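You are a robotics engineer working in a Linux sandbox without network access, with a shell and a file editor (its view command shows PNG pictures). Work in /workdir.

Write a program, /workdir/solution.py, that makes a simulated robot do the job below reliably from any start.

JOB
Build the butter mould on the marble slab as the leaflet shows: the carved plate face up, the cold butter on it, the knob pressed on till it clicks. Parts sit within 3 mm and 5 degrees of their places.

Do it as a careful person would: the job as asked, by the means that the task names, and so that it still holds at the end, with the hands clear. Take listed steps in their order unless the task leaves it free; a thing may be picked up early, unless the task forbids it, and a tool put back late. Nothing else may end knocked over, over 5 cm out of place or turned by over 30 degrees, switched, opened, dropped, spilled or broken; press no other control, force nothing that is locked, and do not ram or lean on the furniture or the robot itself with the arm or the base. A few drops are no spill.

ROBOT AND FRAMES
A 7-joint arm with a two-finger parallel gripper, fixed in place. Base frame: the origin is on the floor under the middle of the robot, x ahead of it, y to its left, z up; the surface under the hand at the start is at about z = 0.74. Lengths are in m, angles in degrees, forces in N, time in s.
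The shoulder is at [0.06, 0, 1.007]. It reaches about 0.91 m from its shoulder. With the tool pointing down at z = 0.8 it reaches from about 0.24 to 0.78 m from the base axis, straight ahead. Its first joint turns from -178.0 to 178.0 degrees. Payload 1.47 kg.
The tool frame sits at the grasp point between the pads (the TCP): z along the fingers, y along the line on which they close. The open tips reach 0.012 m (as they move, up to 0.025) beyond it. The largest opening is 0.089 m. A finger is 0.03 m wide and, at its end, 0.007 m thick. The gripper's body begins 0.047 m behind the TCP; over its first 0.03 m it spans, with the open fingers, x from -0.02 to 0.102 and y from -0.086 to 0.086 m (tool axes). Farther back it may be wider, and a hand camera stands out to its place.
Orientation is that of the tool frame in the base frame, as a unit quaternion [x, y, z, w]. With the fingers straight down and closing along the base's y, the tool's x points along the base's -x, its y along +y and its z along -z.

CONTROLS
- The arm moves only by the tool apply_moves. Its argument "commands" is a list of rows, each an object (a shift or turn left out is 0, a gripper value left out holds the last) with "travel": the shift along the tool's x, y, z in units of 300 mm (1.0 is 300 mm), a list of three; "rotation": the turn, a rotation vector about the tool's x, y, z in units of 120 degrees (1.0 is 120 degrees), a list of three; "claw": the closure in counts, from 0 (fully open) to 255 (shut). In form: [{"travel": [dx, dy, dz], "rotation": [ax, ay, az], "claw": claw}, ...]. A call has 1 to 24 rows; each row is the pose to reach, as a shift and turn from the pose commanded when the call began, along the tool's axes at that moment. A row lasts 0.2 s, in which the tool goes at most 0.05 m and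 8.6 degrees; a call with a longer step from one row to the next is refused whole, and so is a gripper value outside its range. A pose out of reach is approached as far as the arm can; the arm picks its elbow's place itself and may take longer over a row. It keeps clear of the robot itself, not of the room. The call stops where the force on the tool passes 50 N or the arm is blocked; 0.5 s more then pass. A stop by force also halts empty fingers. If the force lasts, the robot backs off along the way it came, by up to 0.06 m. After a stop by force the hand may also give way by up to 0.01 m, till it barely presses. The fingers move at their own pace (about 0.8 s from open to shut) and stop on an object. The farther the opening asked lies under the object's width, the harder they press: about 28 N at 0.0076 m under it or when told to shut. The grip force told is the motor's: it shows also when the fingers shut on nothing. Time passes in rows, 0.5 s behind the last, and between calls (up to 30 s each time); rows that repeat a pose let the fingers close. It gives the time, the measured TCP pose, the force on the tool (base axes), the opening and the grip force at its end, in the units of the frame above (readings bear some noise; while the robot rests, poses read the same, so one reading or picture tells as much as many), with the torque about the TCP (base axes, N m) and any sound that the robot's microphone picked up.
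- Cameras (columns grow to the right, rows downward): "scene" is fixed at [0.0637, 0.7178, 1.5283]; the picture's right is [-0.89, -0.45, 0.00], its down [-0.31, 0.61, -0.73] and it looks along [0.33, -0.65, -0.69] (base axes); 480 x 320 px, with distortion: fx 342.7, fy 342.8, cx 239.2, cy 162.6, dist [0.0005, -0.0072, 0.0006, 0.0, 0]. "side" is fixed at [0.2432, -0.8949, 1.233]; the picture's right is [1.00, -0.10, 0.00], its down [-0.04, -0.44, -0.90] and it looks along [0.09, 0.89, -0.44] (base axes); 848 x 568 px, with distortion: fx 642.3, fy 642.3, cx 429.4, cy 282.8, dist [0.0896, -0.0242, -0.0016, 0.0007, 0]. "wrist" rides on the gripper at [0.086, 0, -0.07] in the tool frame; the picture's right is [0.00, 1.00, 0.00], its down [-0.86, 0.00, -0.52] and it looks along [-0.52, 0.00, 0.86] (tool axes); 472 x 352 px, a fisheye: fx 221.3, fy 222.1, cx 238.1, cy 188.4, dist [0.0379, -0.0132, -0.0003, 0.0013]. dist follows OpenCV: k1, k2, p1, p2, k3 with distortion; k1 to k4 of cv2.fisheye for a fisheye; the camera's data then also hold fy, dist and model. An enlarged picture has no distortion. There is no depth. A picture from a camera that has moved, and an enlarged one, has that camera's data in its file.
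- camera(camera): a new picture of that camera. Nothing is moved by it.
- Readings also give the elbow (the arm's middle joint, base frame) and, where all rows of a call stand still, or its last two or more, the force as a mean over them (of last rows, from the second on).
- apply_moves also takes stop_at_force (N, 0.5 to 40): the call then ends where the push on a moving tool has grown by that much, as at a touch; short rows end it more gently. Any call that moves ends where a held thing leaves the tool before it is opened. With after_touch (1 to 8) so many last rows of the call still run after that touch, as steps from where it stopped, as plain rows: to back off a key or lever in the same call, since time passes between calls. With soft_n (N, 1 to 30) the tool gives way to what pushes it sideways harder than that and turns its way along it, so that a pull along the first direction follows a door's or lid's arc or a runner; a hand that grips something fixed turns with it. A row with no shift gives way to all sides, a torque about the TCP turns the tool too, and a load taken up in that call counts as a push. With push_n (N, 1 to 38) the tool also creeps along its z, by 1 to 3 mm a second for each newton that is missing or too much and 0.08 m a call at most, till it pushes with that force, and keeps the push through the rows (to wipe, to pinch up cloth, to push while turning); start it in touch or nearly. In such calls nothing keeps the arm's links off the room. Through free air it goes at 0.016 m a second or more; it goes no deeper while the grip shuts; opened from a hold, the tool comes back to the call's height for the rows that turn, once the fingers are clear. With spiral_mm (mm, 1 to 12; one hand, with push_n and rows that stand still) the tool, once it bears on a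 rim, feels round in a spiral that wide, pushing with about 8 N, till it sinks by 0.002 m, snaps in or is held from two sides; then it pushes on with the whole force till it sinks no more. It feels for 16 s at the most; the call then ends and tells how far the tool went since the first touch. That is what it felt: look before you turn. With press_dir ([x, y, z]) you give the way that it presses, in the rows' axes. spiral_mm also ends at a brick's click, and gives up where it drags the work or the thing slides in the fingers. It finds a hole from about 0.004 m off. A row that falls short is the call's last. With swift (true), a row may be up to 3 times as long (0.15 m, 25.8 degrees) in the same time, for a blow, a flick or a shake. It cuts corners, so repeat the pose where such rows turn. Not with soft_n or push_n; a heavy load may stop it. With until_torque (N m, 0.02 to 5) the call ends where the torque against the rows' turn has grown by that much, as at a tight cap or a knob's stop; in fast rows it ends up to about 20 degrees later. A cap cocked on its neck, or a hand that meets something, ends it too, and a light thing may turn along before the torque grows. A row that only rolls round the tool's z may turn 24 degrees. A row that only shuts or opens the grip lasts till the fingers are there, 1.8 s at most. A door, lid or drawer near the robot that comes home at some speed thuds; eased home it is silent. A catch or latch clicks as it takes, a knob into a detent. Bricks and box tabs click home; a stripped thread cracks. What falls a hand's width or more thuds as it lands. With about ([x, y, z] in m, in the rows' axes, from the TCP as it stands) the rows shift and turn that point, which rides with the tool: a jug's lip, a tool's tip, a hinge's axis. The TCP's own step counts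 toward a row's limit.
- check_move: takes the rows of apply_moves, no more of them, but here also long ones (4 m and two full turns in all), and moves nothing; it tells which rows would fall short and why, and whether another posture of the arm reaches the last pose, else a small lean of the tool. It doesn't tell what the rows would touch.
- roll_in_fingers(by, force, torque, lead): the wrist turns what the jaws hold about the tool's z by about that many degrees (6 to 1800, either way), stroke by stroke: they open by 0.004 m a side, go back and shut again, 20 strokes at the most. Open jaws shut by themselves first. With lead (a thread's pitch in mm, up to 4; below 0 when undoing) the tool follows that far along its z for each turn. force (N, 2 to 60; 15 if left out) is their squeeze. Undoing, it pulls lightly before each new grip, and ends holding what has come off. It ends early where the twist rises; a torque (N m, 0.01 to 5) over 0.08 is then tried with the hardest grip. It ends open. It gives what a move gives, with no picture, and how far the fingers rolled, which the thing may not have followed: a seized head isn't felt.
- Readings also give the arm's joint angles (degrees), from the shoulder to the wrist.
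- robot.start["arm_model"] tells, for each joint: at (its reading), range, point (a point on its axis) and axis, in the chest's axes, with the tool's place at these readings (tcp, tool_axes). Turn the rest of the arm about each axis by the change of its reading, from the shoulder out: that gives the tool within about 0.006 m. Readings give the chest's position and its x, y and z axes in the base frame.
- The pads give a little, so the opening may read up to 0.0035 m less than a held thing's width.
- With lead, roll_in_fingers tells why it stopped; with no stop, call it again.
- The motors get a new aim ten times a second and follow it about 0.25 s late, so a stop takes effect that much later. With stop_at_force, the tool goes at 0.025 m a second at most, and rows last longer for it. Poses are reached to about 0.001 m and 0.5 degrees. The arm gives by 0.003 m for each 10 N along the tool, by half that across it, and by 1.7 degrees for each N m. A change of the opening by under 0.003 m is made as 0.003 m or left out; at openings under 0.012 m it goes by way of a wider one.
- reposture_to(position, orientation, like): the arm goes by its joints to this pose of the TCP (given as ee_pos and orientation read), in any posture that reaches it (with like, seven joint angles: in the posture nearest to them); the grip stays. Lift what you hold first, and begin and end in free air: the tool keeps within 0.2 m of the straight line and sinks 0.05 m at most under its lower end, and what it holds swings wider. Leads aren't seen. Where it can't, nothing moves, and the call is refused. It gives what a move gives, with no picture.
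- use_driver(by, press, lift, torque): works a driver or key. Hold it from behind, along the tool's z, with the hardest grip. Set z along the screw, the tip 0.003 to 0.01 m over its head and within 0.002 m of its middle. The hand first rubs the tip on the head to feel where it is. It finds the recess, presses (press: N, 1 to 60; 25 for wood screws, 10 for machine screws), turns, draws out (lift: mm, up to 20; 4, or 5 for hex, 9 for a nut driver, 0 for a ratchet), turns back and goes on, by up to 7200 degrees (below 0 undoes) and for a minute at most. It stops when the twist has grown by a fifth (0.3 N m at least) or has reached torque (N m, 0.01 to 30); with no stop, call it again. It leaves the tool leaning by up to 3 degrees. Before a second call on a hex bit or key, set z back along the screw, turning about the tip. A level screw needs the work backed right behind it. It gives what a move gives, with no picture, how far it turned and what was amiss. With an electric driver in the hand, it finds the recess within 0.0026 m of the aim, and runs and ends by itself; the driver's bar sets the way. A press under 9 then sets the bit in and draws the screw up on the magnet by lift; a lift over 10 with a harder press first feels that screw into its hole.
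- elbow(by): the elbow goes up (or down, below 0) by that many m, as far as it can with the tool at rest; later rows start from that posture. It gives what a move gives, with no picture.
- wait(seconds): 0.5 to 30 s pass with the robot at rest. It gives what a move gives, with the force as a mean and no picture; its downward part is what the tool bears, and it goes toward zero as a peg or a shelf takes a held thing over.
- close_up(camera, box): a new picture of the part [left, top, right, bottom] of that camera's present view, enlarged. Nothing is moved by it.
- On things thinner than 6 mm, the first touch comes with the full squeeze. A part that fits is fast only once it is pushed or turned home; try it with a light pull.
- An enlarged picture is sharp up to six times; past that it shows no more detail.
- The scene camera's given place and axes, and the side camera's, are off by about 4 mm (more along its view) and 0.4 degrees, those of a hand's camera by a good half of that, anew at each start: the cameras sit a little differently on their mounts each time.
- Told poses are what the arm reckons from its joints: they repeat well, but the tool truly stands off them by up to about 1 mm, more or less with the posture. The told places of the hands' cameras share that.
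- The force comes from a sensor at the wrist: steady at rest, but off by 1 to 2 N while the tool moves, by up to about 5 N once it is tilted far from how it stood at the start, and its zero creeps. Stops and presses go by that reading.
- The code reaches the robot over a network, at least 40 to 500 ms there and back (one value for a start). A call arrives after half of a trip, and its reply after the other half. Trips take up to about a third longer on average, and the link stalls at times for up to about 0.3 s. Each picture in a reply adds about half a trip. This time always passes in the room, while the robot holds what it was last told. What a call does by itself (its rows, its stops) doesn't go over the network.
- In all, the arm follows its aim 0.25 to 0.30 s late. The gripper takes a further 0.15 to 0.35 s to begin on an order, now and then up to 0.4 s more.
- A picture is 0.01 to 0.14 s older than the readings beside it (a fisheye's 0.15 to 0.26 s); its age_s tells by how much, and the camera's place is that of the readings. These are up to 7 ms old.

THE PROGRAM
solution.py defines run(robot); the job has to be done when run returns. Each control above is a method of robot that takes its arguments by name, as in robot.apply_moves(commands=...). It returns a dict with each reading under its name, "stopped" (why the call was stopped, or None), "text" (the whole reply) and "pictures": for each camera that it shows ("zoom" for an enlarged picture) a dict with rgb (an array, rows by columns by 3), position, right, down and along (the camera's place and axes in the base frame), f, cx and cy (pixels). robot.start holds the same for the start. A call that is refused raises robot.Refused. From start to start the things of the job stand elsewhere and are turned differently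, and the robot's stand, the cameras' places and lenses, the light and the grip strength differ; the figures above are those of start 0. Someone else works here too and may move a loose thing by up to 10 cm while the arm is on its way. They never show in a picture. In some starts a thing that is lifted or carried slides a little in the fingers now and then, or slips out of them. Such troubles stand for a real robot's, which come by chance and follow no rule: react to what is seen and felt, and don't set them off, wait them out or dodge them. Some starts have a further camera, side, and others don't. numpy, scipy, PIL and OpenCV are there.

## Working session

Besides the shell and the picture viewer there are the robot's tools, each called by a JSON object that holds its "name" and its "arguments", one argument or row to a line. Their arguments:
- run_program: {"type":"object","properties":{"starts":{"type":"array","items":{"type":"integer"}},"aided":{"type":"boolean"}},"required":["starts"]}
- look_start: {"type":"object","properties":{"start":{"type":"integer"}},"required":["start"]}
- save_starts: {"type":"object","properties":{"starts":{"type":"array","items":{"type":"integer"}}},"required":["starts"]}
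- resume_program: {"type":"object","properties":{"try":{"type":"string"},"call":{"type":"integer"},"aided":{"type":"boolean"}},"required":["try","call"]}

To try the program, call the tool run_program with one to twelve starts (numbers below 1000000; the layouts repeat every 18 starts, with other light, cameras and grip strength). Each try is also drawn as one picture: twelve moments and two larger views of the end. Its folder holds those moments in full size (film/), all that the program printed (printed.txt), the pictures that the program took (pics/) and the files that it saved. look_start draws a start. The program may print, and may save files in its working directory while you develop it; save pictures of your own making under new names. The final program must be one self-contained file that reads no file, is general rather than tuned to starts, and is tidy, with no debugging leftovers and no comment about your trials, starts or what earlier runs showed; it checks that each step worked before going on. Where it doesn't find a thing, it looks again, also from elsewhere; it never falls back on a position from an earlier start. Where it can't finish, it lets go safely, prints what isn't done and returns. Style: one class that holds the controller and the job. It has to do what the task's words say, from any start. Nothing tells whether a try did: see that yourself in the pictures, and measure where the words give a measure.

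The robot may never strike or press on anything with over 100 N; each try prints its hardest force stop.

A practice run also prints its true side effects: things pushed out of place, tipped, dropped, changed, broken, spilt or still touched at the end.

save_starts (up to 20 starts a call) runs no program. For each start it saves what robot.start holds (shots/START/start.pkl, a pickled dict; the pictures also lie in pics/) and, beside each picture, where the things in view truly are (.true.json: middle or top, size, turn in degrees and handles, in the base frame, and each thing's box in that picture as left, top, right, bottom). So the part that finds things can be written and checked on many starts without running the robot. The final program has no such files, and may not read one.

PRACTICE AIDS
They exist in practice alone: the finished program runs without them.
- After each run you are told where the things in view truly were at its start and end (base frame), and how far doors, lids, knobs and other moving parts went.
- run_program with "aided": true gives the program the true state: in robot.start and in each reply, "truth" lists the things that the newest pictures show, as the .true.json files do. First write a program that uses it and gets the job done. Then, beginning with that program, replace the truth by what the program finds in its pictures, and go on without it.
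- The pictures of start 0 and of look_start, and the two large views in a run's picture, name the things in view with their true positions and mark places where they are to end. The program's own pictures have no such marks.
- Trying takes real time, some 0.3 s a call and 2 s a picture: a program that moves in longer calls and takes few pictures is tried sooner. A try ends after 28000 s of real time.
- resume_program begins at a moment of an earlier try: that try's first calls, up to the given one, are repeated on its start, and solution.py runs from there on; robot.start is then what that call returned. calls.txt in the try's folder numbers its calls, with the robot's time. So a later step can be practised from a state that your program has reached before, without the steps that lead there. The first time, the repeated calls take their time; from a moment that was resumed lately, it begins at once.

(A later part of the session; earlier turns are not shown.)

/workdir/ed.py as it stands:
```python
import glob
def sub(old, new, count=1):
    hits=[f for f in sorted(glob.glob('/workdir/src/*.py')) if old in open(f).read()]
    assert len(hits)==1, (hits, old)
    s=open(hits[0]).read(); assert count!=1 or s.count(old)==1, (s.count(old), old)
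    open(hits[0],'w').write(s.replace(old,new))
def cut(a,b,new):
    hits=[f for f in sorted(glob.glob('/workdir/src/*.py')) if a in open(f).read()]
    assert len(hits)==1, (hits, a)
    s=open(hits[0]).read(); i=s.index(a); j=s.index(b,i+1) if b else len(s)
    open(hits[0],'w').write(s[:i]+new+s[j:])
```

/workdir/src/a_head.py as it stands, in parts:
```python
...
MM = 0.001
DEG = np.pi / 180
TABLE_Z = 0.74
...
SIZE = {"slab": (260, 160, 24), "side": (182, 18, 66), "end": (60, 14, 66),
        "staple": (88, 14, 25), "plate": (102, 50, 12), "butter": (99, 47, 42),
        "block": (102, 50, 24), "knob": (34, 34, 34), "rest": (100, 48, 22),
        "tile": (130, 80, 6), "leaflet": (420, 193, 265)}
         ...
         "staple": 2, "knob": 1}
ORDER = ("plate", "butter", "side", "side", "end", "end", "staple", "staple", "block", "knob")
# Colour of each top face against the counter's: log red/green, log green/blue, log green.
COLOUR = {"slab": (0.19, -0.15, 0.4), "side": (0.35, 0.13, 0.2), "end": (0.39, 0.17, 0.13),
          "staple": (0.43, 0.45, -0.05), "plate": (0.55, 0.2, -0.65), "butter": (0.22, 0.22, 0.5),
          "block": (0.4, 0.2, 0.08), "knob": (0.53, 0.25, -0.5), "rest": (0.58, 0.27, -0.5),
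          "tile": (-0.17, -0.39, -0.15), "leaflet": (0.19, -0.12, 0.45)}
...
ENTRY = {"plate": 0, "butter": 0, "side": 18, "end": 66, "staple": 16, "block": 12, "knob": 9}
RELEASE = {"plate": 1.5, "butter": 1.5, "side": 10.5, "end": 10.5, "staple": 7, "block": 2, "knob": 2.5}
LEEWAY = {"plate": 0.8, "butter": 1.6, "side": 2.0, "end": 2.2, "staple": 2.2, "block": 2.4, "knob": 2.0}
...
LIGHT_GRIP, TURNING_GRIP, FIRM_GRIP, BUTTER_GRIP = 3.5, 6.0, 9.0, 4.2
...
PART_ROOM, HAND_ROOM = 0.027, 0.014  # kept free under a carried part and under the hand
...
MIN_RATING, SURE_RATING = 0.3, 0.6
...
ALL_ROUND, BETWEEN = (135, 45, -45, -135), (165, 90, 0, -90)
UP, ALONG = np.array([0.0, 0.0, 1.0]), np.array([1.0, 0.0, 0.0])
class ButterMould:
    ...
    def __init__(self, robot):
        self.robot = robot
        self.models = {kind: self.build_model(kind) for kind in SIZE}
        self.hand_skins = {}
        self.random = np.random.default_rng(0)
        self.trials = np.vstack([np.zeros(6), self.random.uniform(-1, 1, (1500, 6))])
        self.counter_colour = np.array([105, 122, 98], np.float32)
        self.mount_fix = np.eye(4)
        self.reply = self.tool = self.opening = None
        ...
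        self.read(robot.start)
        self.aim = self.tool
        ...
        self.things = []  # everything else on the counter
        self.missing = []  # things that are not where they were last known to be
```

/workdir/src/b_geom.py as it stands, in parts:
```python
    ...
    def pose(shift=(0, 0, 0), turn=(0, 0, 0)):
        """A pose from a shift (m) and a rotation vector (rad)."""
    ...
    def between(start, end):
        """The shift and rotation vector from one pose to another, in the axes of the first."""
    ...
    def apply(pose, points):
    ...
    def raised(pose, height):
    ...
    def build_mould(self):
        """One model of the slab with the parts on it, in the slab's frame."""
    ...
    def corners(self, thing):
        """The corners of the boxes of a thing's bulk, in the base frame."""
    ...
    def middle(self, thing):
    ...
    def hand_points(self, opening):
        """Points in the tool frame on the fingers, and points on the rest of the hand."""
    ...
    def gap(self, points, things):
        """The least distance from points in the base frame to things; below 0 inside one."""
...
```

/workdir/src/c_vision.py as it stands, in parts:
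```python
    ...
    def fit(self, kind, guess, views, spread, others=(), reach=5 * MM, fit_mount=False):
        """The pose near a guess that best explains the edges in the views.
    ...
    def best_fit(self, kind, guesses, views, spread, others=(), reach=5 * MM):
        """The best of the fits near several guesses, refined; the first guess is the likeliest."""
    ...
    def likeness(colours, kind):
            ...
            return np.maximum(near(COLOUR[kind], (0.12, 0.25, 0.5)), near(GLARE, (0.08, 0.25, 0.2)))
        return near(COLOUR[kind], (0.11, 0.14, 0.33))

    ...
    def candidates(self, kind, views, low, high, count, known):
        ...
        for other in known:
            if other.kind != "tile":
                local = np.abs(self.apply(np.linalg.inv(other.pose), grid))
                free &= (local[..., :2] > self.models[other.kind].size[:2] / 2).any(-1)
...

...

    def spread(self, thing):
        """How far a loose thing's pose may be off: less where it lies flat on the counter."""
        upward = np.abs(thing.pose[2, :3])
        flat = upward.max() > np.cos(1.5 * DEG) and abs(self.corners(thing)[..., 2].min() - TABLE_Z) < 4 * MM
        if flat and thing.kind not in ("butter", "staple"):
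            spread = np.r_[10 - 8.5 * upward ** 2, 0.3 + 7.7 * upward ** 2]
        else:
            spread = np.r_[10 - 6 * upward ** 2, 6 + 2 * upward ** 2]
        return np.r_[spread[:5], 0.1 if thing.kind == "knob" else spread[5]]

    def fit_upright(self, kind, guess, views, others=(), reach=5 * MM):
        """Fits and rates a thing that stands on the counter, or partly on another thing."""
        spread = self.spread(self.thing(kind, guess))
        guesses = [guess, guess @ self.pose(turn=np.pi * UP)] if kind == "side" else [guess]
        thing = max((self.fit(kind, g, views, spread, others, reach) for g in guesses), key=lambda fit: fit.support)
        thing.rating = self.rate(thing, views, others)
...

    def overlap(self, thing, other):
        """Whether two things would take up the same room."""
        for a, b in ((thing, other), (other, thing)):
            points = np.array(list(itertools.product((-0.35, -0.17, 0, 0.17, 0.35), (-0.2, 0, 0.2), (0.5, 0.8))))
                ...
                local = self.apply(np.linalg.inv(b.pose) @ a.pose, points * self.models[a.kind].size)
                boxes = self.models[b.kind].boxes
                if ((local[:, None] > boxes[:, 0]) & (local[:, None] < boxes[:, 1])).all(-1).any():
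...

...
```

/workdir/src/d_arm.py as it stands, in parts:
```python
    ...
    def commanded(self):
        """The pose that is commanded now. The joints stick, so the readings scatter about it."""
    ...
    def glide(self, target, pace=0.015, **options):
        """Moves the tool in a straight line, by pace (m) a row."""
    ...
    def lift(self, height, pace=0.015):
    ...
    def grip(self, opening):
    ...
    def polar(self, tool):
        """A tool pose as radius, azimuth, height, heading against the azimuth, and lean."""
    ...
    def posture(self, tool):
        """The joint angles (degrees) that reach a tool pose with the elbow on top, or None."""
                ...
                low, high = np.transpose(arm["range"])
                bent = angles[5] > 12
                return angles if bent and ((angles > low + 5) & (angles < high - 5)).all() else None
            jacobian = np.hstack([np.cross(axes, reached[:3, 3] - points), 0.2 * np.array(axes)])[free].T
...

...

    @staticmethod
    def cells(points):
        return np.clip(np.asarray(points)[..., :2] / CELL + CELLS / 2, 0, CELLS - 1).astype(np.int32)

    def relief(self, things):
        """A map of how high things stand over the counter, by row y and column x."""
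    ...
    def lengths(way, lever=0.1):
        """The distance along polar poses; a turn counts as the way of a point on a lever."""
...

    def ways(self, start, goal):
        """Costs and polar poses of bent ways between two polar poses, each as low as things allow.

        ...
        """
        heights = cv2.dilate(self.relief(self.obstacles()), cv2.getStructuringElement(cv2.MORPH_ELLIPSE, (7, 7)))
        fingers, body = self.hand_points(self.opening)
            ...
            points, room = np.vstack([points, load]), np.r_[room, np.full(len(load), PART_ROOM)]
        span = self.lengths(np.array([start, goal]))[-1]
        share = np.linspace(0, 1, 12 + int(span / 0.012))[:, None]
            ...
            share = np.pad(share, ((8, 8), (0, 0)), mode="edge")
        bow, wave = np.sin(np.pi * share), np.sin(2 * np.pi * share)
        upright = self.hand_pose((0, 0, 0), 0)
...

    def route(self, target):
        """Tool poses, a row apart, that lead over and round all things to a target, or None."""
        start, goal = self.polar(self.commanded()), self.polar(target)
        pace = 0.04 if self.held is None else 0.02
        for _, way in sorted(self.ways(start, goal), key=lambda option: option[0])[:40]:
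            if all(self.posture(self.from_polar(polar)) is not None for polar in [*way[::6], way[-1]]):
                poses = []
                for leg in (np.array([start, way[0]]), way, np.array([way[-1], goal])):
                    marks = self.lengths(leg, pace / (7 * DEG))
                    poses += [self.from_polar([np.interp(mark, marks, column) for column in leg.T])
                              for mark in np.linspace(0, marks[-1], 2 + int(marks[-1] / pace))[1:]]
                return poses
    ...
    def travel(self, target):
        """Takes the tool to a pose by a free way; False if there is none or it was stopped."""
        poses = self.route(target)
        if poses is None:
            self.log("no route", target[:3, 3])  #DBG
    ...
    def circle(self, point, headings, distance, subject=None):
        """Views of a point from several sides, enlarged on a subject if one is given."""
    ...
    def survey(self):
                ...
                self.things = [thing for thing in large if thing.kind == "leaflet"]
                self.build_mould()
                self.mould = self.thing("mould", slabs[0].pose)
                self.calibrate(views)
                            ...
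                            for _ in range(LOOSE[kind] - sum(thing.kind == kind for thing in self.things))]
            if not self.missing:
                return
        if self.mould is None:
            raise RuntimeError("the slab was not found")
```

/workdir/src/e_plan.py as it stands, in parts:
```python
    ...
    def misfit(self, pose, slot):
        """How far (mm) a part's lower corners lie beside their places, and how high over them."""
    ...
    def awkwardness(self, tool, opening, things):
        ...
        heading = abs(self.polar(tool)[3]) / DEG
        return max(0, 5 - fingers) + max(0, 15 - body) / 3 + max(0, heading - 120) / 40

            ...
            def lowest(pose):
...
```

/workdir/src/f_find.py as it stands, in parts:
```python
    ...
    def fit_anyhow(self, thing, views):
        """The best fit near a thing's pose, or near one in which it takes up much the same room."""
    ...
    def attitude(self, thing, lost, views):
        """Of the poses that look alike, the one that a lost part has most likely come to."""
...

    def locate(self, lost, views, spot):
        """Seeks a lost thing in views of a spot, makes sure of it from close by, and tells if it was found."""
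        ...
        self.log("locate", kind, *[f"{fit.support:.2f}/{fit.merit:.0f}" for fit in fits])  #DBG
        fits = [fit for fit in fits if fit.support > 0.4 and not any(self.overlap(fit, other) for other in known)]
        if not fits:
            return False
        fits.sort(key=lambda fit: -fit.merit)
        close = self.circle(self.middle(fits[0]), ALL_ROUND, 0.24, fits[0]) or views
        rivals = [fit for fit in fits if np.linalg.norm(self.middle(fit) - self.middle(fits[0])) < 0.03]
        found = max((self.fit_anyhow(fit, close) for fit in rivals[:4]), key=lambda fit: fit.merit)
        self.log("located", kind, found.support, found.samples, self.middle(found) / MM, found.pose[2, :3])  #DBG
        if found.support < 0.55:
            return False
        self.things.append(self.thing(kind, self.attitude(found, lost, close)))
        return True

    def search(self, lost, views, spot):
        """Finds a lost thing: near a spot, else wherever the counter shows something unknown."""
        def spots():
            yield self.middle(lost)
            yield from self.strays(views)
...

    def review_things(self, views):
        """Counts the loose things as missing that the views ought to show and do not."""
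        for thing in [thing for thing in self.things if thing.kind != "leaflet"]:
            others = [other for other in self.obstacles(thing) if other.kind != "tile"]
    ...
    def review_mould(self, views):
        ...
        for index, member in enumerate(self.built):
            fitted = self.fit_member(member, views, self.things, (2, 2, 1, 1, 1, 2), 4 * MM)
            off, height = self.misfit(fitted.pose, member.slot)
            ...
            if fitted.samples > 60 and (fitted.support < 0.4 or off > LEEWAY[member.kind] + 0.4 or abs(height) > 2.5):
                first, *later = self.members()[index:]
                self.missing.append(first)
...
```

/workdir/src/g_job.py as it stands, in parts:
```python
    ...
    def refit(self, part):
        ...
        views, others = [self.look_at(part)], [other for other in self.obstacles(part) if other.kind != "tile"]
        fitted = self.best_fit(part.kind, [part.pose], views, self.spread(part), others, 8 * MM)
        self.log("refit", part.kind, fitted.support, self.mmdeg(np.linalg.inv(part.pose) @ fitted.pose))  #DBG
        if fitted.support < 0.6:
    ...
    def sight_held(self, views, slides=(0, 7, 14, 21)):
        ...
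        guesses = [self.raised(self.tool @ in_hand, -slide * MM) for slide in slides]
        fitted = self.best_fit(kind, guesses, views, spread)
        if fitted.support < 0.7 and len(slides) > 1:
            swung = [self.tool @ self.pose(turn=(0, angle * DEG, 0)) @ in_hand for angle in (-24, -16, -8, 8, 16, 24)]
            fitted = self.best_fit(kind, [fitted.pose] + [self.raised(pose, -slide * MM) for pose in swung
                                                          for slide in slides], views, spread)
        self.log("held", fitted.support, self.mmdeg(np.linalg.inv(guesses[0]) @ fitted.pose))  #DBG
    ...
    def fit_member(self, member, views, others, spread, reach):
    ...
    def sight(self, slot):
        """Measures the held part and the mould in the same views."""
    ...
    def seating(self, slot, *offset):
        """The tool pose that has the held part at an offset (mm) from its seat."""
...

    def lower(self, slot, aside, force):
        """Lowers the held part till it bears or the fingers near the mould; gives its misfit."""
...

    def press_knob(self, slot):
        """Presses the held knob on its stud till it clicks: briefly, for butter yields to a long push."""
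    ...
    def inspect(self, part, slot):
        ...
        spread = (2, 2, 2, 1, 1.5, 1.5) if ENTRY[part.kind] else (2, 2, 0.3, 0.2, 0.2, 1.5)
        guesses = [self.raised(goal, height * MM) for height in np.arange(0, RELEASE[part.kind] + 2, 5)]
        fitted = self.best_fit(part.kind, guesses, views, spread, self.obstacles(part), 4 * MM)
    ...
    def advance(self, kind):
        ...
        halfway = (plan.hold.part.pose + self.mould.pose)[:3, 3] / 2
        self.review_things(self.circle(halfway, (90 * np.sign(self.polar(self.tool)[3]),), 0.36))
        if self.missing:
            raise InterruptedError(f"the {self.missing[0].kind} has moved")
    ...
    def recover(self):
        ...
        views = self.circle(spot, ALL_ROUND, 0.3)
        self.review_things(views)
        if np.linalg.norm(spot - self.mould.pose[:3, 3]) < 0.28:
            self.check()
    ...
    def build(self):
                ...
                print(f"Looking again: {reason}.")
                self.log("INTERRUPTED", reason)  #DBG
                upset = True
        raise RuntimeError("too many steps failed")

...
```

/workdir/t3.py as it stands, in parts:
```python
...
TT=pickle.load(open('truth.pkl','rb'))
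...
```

View /workdir/v/a.png

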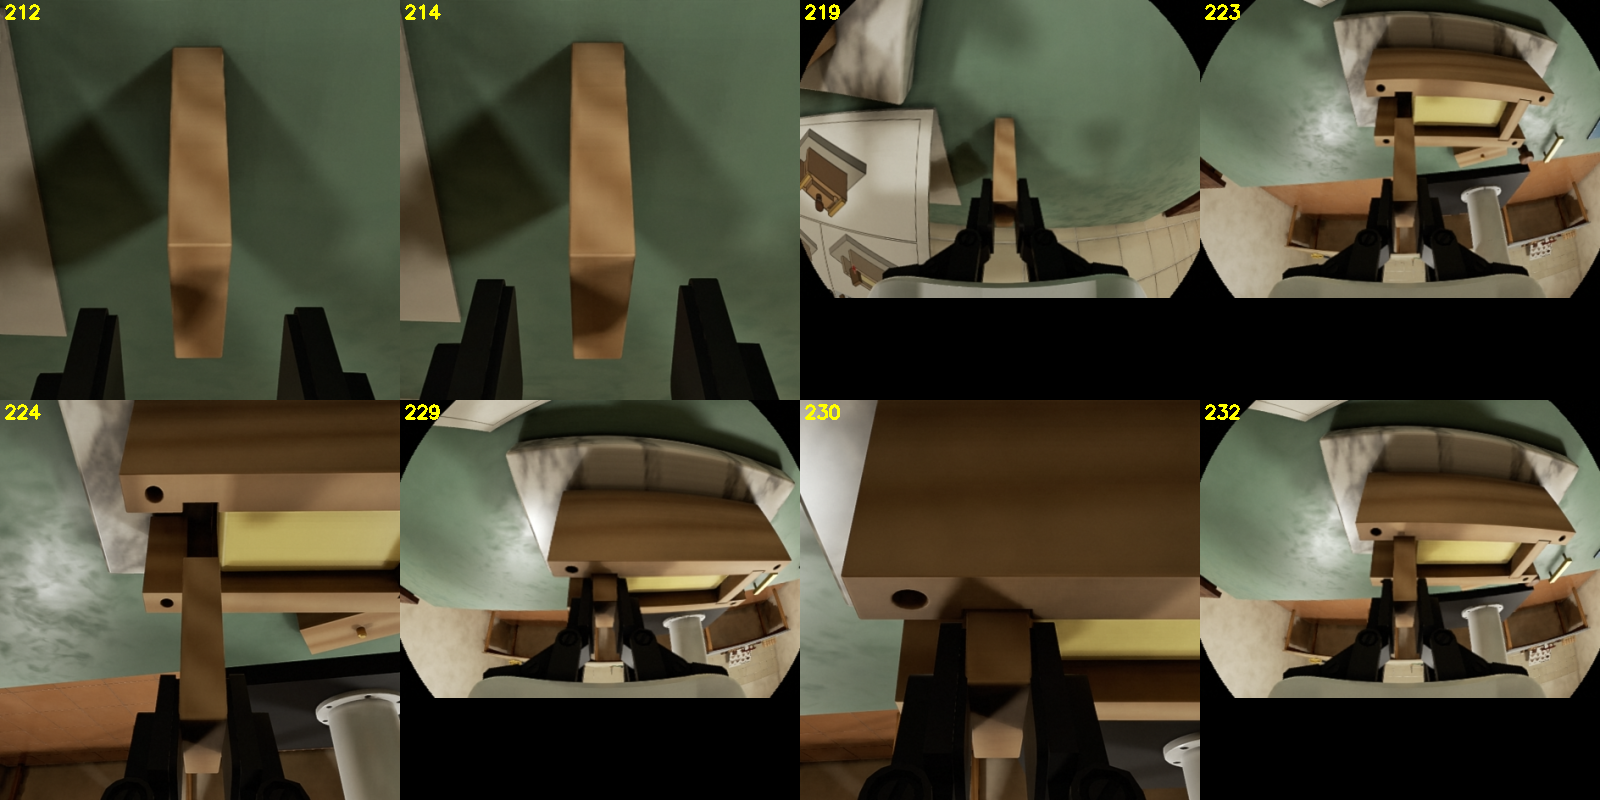

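```bash
cd /workdir; cat > e1.py <<'E'
from ed import *
# A
sub("""                bent = angles[5] > 12
                return angles if bent and""","""                plain_wrist = angles[5] > 12 and abs(angles[4]) < 80
                return angles if plain_wrist and""")
# B
cut("    def ways(self, start, goal):","        heights = cv2.dilate",'''    def ways(self, *stops):
        """Costs and polar poses of bent ways by some polar poses, each as low as things allow."""
        start, goal = stops[0], stops[-1]
''')
cut("        span = self.lengths(np.array([start, goal]))[-1]","        bow, wave =",'''        marks = self.lengths(np.array(stops))
        span = marks[-1]
        share = np.linspace(0, 1, 12 + int(span / 0.012))[:, None]
        line = np.hstack([np.interp(share * span, marks, column) for column in np.transpose(stops)])
''')
cut("    def route(self, target):","            if all(self.posture(",'''    def route(self, target):
        """Tool poses, a row apart, that lead over and round all things to a target, or None.

        Where the arm can't follow a direct way, the hand is drawn in and set upright in between.
        """
        start, goal = self.polar(self.commanded()), self.polar(target)
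        pace = 0.04 if self.held is None else 0.02
        upright = [np.r_[np.clip(polar[0], 0.3, 0.6), polar[1:4], 0, 0, 0] for polar in (start, goal)]
        for _, way in itertools.chain.from_iterable(sorted(self.ways(start, *stops, goal), key=lambda way: way[0])[:40]
                                                    for stops in ([], upright)):
''')
sub("[*way[::6], way[-1]]","[*way[::4], way[-1]]")
# C
sub("""        self.missing = []  # things that are not where they were last known to be
""","""        self.missing = []  # things that are not where they were last known to be
        self.target = self.tool  # where the hand last set out for
        self.failures = []  # the targets of the steps that failed since a part was last built in
""")
sub("""        poses = self.route(target)
        if poses is None:""","""        self.target, poses = target, self.route(target)
        if poses is None:""")
sub("""        return max(0, 5 - fingers) + max(0, 15 - body) / 3 + max(0, heading - 120) / 40""",
"""        failed = sum(np.linalg.norm((tool - other)[:2, 3]) < 0.03 and np.abs(tool - other)[:3, :3].max() < 0.1
                     for other in self.failures)
        return max(0, 5 - fingers) + max(0, 15 - body) / 3 + max(0, heading - 120) / 40 + failed ** 2""")
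sub("""        self.build_mould()
        self.log("BUILT\"""","""        self.failures = []
        self.build_mould()
        self.log("BUILT\"""")
sub("""                self.log("INTERRUPTED", reason)  #DBG
""","""                self.log("INTERRUPTED", reason)  #DBG
                self.failures.append(self.target)
""")
# D
cut("""            fitted = self.fit_member(member, views, self.things, (2, 2, 1, 1, 1, 2), 4 * MM)""","                first, *later","""            kept = self.fit_member(member, views, self.things, (0.3, 0.3, 0.3, 0.1, 0.1, 0.1), MM)
            fitted = self.fit_member(member, views, self.things, (2, 2, 1, 1, 1, 2), 4 * MM)
            off, height = self.misfit(fitted.pose, member.slot)
            self.log("  member", member.kind, fitted.samples, kept.support, fitted.support, off, height)  #DBG
            shifted = fitted.support > kept.support + 0.15 and (off > LEEWAY[member.kind] + 0.4 or abs(height) > 2.5)
            if fitted.samples > 60 and (shifted or max(kept.support, fitted.support) < 0.4):
""")
# E
cut("""        fits = [fit for fit in fits if fit.support > 0.4 and not any(self.overlap""","    def search(","""        fits = [fit for fit in fits if fit.support > 0.4 and not any(self.overlap(fit, other) for other in known)]
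        for _ in range(2):
            if not fits:
                break
            fits.sort(key=self.sureness, reverse=True)
            near = [np.linalg.norm(self.middle(fit) - self.middle(fits[0])) < 0.03 for fit in fits]
            close = self.circle(self.middle(fits[0]), ALL_ROUND, 0.24, fits[0]) or views
            rivals = itertools.islice(itertools.compress(fits, near), 4)
            found = max((self.fit_anyhow(fit, close) for fit in rivals), key=self.sureness)
            self.log("located", kind, found.support, found.samples, self.middle(found) / MM, found.pose[2, :3])  #DBG
            if found.support > 0.58:
                self.things.append(self.thing(kind, self.attitude(found, lost, close)))
                return True
            fits = [fit for fit, tried in zip(fits, near) if not tried and fit.support > 0.6]
        return False

""")
sub("""    def locate(self, lost, views, spot):""","""    @staticmethod
    def sureness(fit):
        return fit.support * fit.samples / (fit.samples + 30)

    def locate(self, lost, views, spot):""")
# F
sub("""        spread = self.spread(self.thing(kind, guess))
        guesses = [guess, guess @ self.pose(turn=np.pi * UP)] if kind == "side" else [guess]
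""","""        spread, guesses = self.spread(self.thing(kind, guess)), [guess]
        spread[2] = 4 if kind in PROPPED else 1.5
        if kind == "side":
            guesses.append(guess @ self.pose(turn=np.pi * UP))
        elif kind == "tile":
            corner = (SIZE[kind][0] - SIZE[kind][1]) / 2 * MM
            guesses += [guess @ self.pose((x, y, 0), 90 * DEG * UP) for x, y in itertools.product((-corner, corner), repeat=2)]
""")
sub("""ORDER = (""","""PROPPED = ("butter", "staple")  # these may lie on the tile or the rest
ORDER = (""")
cut("    def spread(self, thing):","    def fit_upright",'''    def spread(self, thing):
        """How far a loose thing's pose may be off: little in height, and in lean where it lies flat."""
        upward = thing.pose[2, :3] ** 2
        flat = upward.max() > np.cos(1.5 * DEG) ** 2 and thing.kind not in PROPPED
        turns = 0.3 + 7.7 * upward if flat else 6 + 2 * upward
        return np.r_[10 - 9.5 * upward, turns[:2], 0.1 if thing.kind == "knob" else turns[2]]

''')
sub("""        fitted = self.best_fit(part.kind, [part.pose], views, self.spread(part), others, 8 * MM)
""","""        sunk = TABLE_Z - self.corners(part)[..., 2].min()
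        if abs(sunk) < 3 * MM and np.abs(part.pose[2, :3]).max() > np.cos(10 * DEG):
            part.pose = self.raised(part.pose, sunk)
        fitted = self.best_fit(part.kind, [part.pose], views, self.spread(part), others, 8 * MM)
""")
sub("""    def review_things(self, views):
        \"\"\"Counts the loose things as missing that the views ought to show and do not.\"\"\"
        for thing in [thing for thing in self.things if thing.kind != "leaflet"]:""","""    def review_things(self, views, kinds):
        \"\"\"Counts the loose things of some kinds as missing that the views ought to show and do not.\"\"\"
        for thing in [thing for thing in self.things if thing.kind in kinds]:""")
sub("""        self.review_things(self.circle(halfway, (90 * np.sign(self.polar(self.tool)[3]),), 0.36))
""","""        if not self.failures:
            self.review_things(self.circle(halfway, (90 * np.sign(self.polar(self.tool)[3]),), 0.36), ORDER)
""")
sub("""        self.review_things(views)
""","""        self.review_things(views, (*ORDER, "rest"))
""")
# H
sub("fitted = self.best_fit(kind, guesses, views, spread)\n","fitted = self.best_fit(kind, guesses, views, spread, [self.mould])\n")
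sub("for slide in slides], views, spread)","for slide in slides], views, spread, [self.mould])")
cut("    def lower(self, slot, aside, force):","    def press_knob",'''    def lowest(self, slot):
        """How far over its seat (mm) the held part is when the fingers near the mould."""
        fingers = self.hand_points(self.opening + 4 * MM)[0]
        return next(height for height in np.arange(-2.5, 100, 0.5)
                    if self.gap(self.apply(self.seating(slot, 0, 0, height), fingers), [self.mould]) > 1.2 * MM)

    def lower(self, slot, aside, force):
        """Lowers the held part till it bears or the fingers near the mould; gives its misfit."""
        self.glide(self.seating(slot, *aside, self.lowest(slot)), 0.004, stop_at_force=force)
        self.log("lowered", self.lowest(slot), *self.misfit(self.tool @ self.held.pose, slot), self.reply["contact_force"])  #DBG
        return self.misfit(self.tool @ self.held.pose, slot)

    def insert(self, slot):
        """Brings the held part into its seat, far enough to be let go."""
        kind = slot.kind
        if not self.travel(self.seating(slot, 0, 16 * (kind == "side"), ENTRY[kind] + PART_ROOM / MM)):
            raise InterruptedError("the way to the mould is not free")
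        self.sight(slot)
        if kind != "butter":
            self.grip(self.held.width - FIRM_GRIP * MM)
        for attempt in range(9):
            aside = self.trials[attempt, :2] * 0.16 * attempt * (ENTRY[kind] > 0)
            enough = max(RELEASE[kind], min(self.lowest(slot), ENTRY[kind] - 5.5, 20)) + 1.5
            self.glide(self.seating(slot, *aside, ENTRY[kind] + 4), 0.005, stop_at_force=6)
            off, height = self.lower(slot, aside, 3)
            if enough < height < ENTRY[kind] - 1:
                off, height = self.lower(slot, aside, 7)
            if height > enough:
                self.sight(slot)
                off, height = self.misfit(self.tool @ self.held.pose, slot)
            if height <= enough and (ENTRY[kind] > 0 or off < 0.6 * LEEWAY[kind] + 0.04 * attempt):
                return
        self.lift((ENTRY[kind] + 10 - height) * MM, 0.005)
        raise InterruptedError(f"the {kind} does not go in")

''')
sub("for height in np.arange(0, RELEASE[part.kind] + 2, 5)]","for height in range(0, 1 + min(ENTRY[part.kind], 20), 5)]")
E
python3 e1.py && python3 build.py && (OMP_NUM_THREADS=1 python3 t8.py > t8.out & OMP_NUM_THREADS=1 python3 t3.py 0 1 2 4 6 7 9 12 13 14 15 16 17; wait; cat t8.out)
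```

```text
1862 lines
0 24s slab 0.69 side 0.83 end 0.81 stap 0.87 side 0.83 end 0.83 stap 0.82 plat 0.81 butt 0.82 bloc 0.82 knob 0.73 leaf 0.76 rest 0.79 tile 0.85 | false [('butter', 0.4), ('butter', 0.36)]
1 30s slab 0.84 side 0.72 end 0.66 stap 0.83 side 0.80 end 0.80 stap 0.83 plat 0.81 butt 0.72 bloc 0.71 knob 0.76 **tile MISSED rest 0.82 leaf 0.78 | false [('staple', 0.56), ('tile', 0.44)]
2 24s slab 0.66 side 0.77 end 0.80 stap 0.81 side 0.83 end 0.81 stap 0.84 plat 0.82 butt 0.89 bloc 0.80 knob 0.79 leaf 0.71 tile 0.87 rest 0.86 | false [('butter', 0.4), ('end', 0.38)]
4 24s slab 0.82 side 0.82 end 0.75 stap 0.87 side 0.81 end 0.86 stap 0.83 plat 0.86 butt 0.84 bloc 0.86 knob 0.82 tile 0.88 rest 0.87 leaf 0.83 | false [('tile', 0.4), ('side', 0.37)]
6 25s slab 0.87 side 0.85 end 0.82 stap 0.85 side 0.82 end 0.87 stap 0.86 plat 0.81 butt 0.84 bloc 0.86 knob 0.83 leaf 0.85 tile 0.67 rest 0.86 | false [('butter', 0.41), ('knob', 0.37)]
7 24s slab 0.69 side 0.90 end 0.86 **staple MISSED side 0.85 end 0.87 stap 0.89 plat 0.85 butt 0.88 bloc 0.81 knob 0.82 tile 0.89 rest 0.84 leaf 0.67 | false [('staple', 0.84), ('tile', 0.5)]
9 24s slab 0.81 side 0.84 end 0.86 stap 0.87 side 0.77 end 0.86 stap 0.87 plat 0.82 butt 0.86 bloc 0.82 knob 0.83 leaf 0.61 tile 0.84 rest 0.86 | false [('end', 0.57), ('staple', 0.53)]
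12 25s slab 0.76 side 0.71 end 0.67 stap 0.80 side 0.72 end 0.69 stap 0.80 plat 0.82 butt 0.86 bloc 0.78 knob 0.74 leaf 0.73 rest 0.81 tile 0.85 | false [('tile', 0.43), ('knob', 0.4)]
13 23s slab 0.76 side 0.87 end 0.85 stap 0.88 side 0.88 end 0.87 stap 0.89 plat 0.87 butt 0.89 bloc 0.83 knob 0.82 tile 0.88 rest 0.89 leaf 0.74 | false [('block', 0.5), ('end', 0.5)]
14 25s slab 0.79 side 0.83 end 0.86 stap 0.87 side 0.84 end 0.86 stap 0.86 plat 0.84 butt 0.88 bloc 0.79 knob 0.79 leaf 0.67 rest 0.85 tile 0.80 | false [('side', 0.48), ('butter', 0.42)]
15 25s slab 0.79 side 0.75 end 0.82 stap 0.81 side 0.81 end 0.86 stap 0.83[[2. 6. 2.] 1] plat 0.81 butt 0.81 bloc 0.81 knob 0.79 rest 0.81 tile 0.85 leaf 0.73 | false [('end', 0.42), ('knob', 0.36)]
16 24s slab 0.86 side 0.83 end 0.85 stap 0.84 side 0.86 end 0.86 stap 0.84 plat 0.84 butt 0.84 bloc 0.79 knob 0.77 tile 0.82 rest 0.80 leaf 0.84 | false [('tile', 0.57), ('side', 0.42)]
17 24s slab 0.54 side 0.90 end 0.87 stap 0.89 side 0.80[[-1.  7.  0.] 0] end 0.87 stap 0.86 plat 0.89 butt 0.84 bloc 0.84 knob 0.85 leaf 0.58 rest 0.87 tile 0.60 | false [('end', 0.46), ('butter', 0.4)]
0 5s end 6.8 t25 | kno 1.0 t8
1 3s end 1.0 t8
2 2s 
3 3s 
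4 3s kno 1.0 t8
5 4s blo 3.2 t25
6 2s 
7 3s 
8 3s 
9 3s 
10 3s sta 1.1 t8
11 3s 
12 3s 
13 2s 
14 3s 
15 3s 
16 3s 
17 3s 
```

```bash
cd /workdir; cat >> t3.py <<'E'
    if len(sys.argv)<4:
        for f in b.all_fits:
            if f.kind in('tile','staple'): print('   ',f.kind,b.mmdeg(f.pose).round(0),round(f.support,2),f.samples,round(f.rating,2),any(f is g for g in F))
        print([(t['name'],t['centre'],t['yaw'],t['tilt']) for t in TT[i] if t['name'] in('brass staple','butter tile')])
E
OMP_NUM_THREADS=1 python3 t3.py 7 1
```

```text
7 23s slab 0.69 side 0.90 end 0.86 **staple MISSED side 0.85 end 0.87 stap 0.89 plat 0.85 butt 0.88 bloc 0.81 knob 0.82 tile 0.89 rest 0.84 leaf 0.67 | false [('staple', 0.84), ('tile', 0.5)]
    tile [ 356. -283.  739.   -0.   -0.   86.] 0.89 1180 0.89 True
    tile [ 362. -217.  739.   -0.   -0.   85.] 0.5 1219 0.5 False
    tile [ 356. -283.  739.    0.   -0.  -94.] 0.89 1180 0.89 False
    staple [ 512. -277.  745.    9.   -4.  122.] 0.84 618 0.84 False
    staple [ 267. -190.  740.    1.    2.  117.] 0.89 1270 0.89 True
    staple [361. 838. 741.  -1.  -0.   0.] 0.37 116 0.35 True
    staple [880. 236. 740.   0.   0.  30.] 0.0 0 0.0 False
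[('brass staple', [0.514, -0.279, 0.756], -147.0, 10), ('brass staple', [0.269, -0.189, 0.752], 27.0, 0), ('butter tile', [0.359, -0.282, 0.743], -94.0, 0)]
1 30s slab 0.84 side 0.72 end 0.66 stap 0.83 side 0.80 end 0.80 stap 0.83 plat 0.81 butt 0.72 bloc 0.71 knob 0.76 **tile MISSED rest 0.82 leaf 0.78 | false [('staple', 0.56), ('tile', 0.44)]
    tile [552. 146. 739.  -0.   0. 133.] 0.47 824 0.44 False
    tile [509. 152. 739.   0.  -0. -56.] 0.44 885 0.44 True
    staple [408. 436. 740.  -2.   1.  86.] 0.83 734 0.83 True
    staple [658. 310. 739.   1.   7. 146.] 0.83 642 0.83 True
    staple [282. 882. 741.  -1.   0.  57.] 0.66 78 0.0 False
    staple [309. 556. 740.  -0.   0. 114.] 0.56 655 0.56 False
[('brass staple', [0.41, 0.435, 0.752], 176.0, 0), ('brass staple', [0.661, 0.308, 0.752], 57.0, 0), ('butter tile', [0.53, 0.124, 0.743], -57.0, 0)]
```

```bash
cd /workdir; cat > e2.py <<'E'
from ed import *
cut("""        for a, b in ((thing, other), (other, thing)):""","""                boxes = self.models[b.kind].boxes""","""        shares = np.array(list(itertools.product((0.15, 0.33, 0.5, 0.67, 0.85), (0.3, 0.5, 0.7), (0.5, 0.8))))
        for a, b in ((thing, other), (other, thing)):
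            if a.kind != "leaflet":
                low, high = self.models[a.kind].bulk[0]
                local = self.apply(np.linalg.inv(b.pose) @ a.pose, low + shares * (high - low))
""")
sub("""from 0 to 1. Brass may also glare.\"\"\"""","""from 0 to 1. Brass may glare, butter may cover the tile.\"\"\"""")
sub("""        return near(COLOUR[kind], (0.11, 0.14, 0.33))""","""        suits = near(COLOUR[kind], (0.11, 0.14, 0.33))
        return np.maximum(suits, 0.6 * near(COLOUR["butter"], (0.11, 0.2, 0.5))) if kind == "tile" else suits""")
sub("""            if other.kind != "tile":
                local = np.abs(""","""            if other.kind != "tile" and (kind, other.kind) != ("tile", "butter"):
                local = np.abs(""")
E
python3 e2.py; (OMP_NUM_THREADS=1 python3 t3.py 0 2 3 4 5 6 7 8 9 > t3a.out & OMP_NUM_THREADS=1 python3 t3.py 1 10 11 12 13 14 15 16 17; wait; cat t3a.out)
```

```text
1 34s slab 0.84 side 0.72 end 0.66 stap 0.83 side 0.80 end 0.80 stap 0.83 plat 0.81 butt 0.72 bloc 0.71 knob 0.76 tile 0.80 rest 0.82 leaf 0.78 | false [('staple', 0.56), ('block', 0.39)]
10 25s slab 0.81 side 0.77 end 0.76 stap 0.83 side 0.77 end 0.80 stap 0.84 plat 0.82 butt 0.84 bloc 0.72 knob 0.76 tile 0.87 rest 0.83 leaf 0.70 | false [('side', 0.41), ('side', 0.36)]
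11 25s slab 0.87 side 0.85 end 0.80 stap 0.84 side 0.86 end 0.88 stap 0.89 plat 0.87 butt 0.90 bloc 0.86 knob 0.84 tile 0.90 rest 0.88 leaf 0.83 | false [('butter', 0.46), ('butter', 0.36)]
12 27s slab 0.76 side 0.71 end 0.67 stap 0.80 side 0.72 end 0.69 stap 0.80 plat 0.82 butt 0.86 bloc 0.78 knob 0.74 leaf 0.73 rest 0.81 tile 0.85 | false [('tile', 0.43), ('knob', 0.4)]
13 26s slab 0.76 side 0.87 end 0.85 stap 0.88 side 0.88 end 0.87 stap 0.89 plat 0.87 butt 0.89 bloc 0.83 knob 0.82 tile 0.87 rest 0.89 leaf 0.74 | false [('block', 0.5), ('end', 0.5)]
14 27s slab 0.79 side 0.83 end 0.86 stap 0.87 side 0.84 end 0.86 stap 0.86 plat 0.84 butt 0.88 bloc 0.79 knob 0.79 leaf 0.67 rest 0.85 tile 0.80 | false [('side', 0.48), ('butter', 0.42)]
15 26s slab 0.79 side 0.75 end 0.82 stap 0.81 side 0.81 end 0.86 stap 0.83[[2. 6. 2.] 1] plat 0.81 butt 0.81 bloc 0.81 knob 0.79 rest 0.81 tile 0.85 leaf 0.73 | false [('end', 0.42), ('knob', 0.36)]
16 26s slab 0.86 side 0.83 end 0.85 stap 0.84 side 0.86 end 0.86 stap 0.84 plat 0.84 butt 0.84 bloc 0.79 knob 0.77 tile 0.82 rest 0.80 leaf 0.84 | false [('side', 0.42), ('knob', 0.39)]
17 27s slab 0.54 side 0.90 end 0.87 stap 0.89 side 0.80[[-1.  7.  0.] 0] end 0.87 stap 0.86 plat 0.89 butt 0.84 bloc 0.84 knob 0.85 leaf 0.58 rest 0.87 tile 0.60 | false [('end', 0.46), ('butter', 0.4)]
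0 26s slab 0.69 side 0.83 end 0.81 stap 0.87 side 0.83 end 0.83 stap 0.82 plat 0.81 butt 0.82 bloc 0.82 knob 0.73 leaf 0.76 rest 0.79 tile 0.85 | false [('butter', 0.4), ('butter', 0.36)]
2 25s slab 0.66 side 0.77 end 0.80 stap 0.81 side 0.83 end 0.81 stap 0.84 plat 0.82 butt 0.89 bloc 0.80 knob 0.79 leaf 0.71 tile 0.87 rest 0.86 | false [('butter', 0.4), ('end', 0.38)]
3 26s slab 0.72 side 0.85 end 0.87 stap 0.90 side 0.88 end 0.89 stap 0.86 plat 0.87 butt 0.87 bloc 0.84 knob 0.81 tile 0.87 rest 0.87 leaf 0.77 | false [('knob', 0.38), ('plate', 0.34)]
4 26s slab 0.82 side 0.82 end 0.75 stap 0.87 side 0.81 end 0.86 stap 0.83 plat 0.86 butt 0.84 bloc 0.86 knob 0.82 tile 0.88 rest 0.87 leaf 0.83 | false [('tile', 0.51), ('tile', 0.4)]
5 26s slab 0.89 side 0.83 end 0.86 stap 0.85 side 0.85 end 0.88 stap 0.85 plat 0.79 butt 0.89 bloc 0.84 knob 0.80 tile 0.86 rest 0.88 leaf 0.91 | false [('butter', 0.42), ('block', 0.38)]
6 26s slab 0.87 side 0.85 end 0.82 stap 0.85 side 0.82 end 0.87 stap 0.86 plat 0.81 butt 0.84 bloc 0.86 knob 0.83 leaf 0.85 tile 0.67 rest 0.86 | false [('butter', 0.41), ('knob', 0.37)]
7 26s slab 0.69 side 0.90 end 0.86 stap 0.84 side 0.85 end 0.87 stap 0.89 plat 0.85 butt 0.88 bloc 0.81 knob 0.82 tile 0.89 rest 0.84 leaf 0.67 | false [('tile', 0.5), ('end', 0.47)]
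8 26s slab 0.77 side 0.74 end 0.77 stap 0.87 side 0.76 end 0.76 stap 0.87 plat 0.67 butt 0.78 bloc 0.73 knob 0.62 leaf 0.75 rest 0.73 tile 0.84 | false [('end', 0.43), ('block', 0.38)]
9 26s slab 0.81 side 0.84 end 0.86 stap 0.87 side 0.77 end 0.86 stap 0.87 plat 0.82 butt 0.86 bloc 0.82 knob 0.83 leaf 0.61 tile 0.84 rest 0.86 | false [('end', 0.57), ('staple', 0.53)]
```

```bash
cd /workdir; cat > e3.py <<'E'
from ed import *
sub("""            if not self.missing:
                return
        if self.mould is None:""","""            if not self.missing and all(thing.rating > SURE_RATING for thing in self.things if thing.kind in ORDER):
                return
        if self.mould is None:""")
E
python3 e3.py; python3 build.py
```

```text
1864 lines
```

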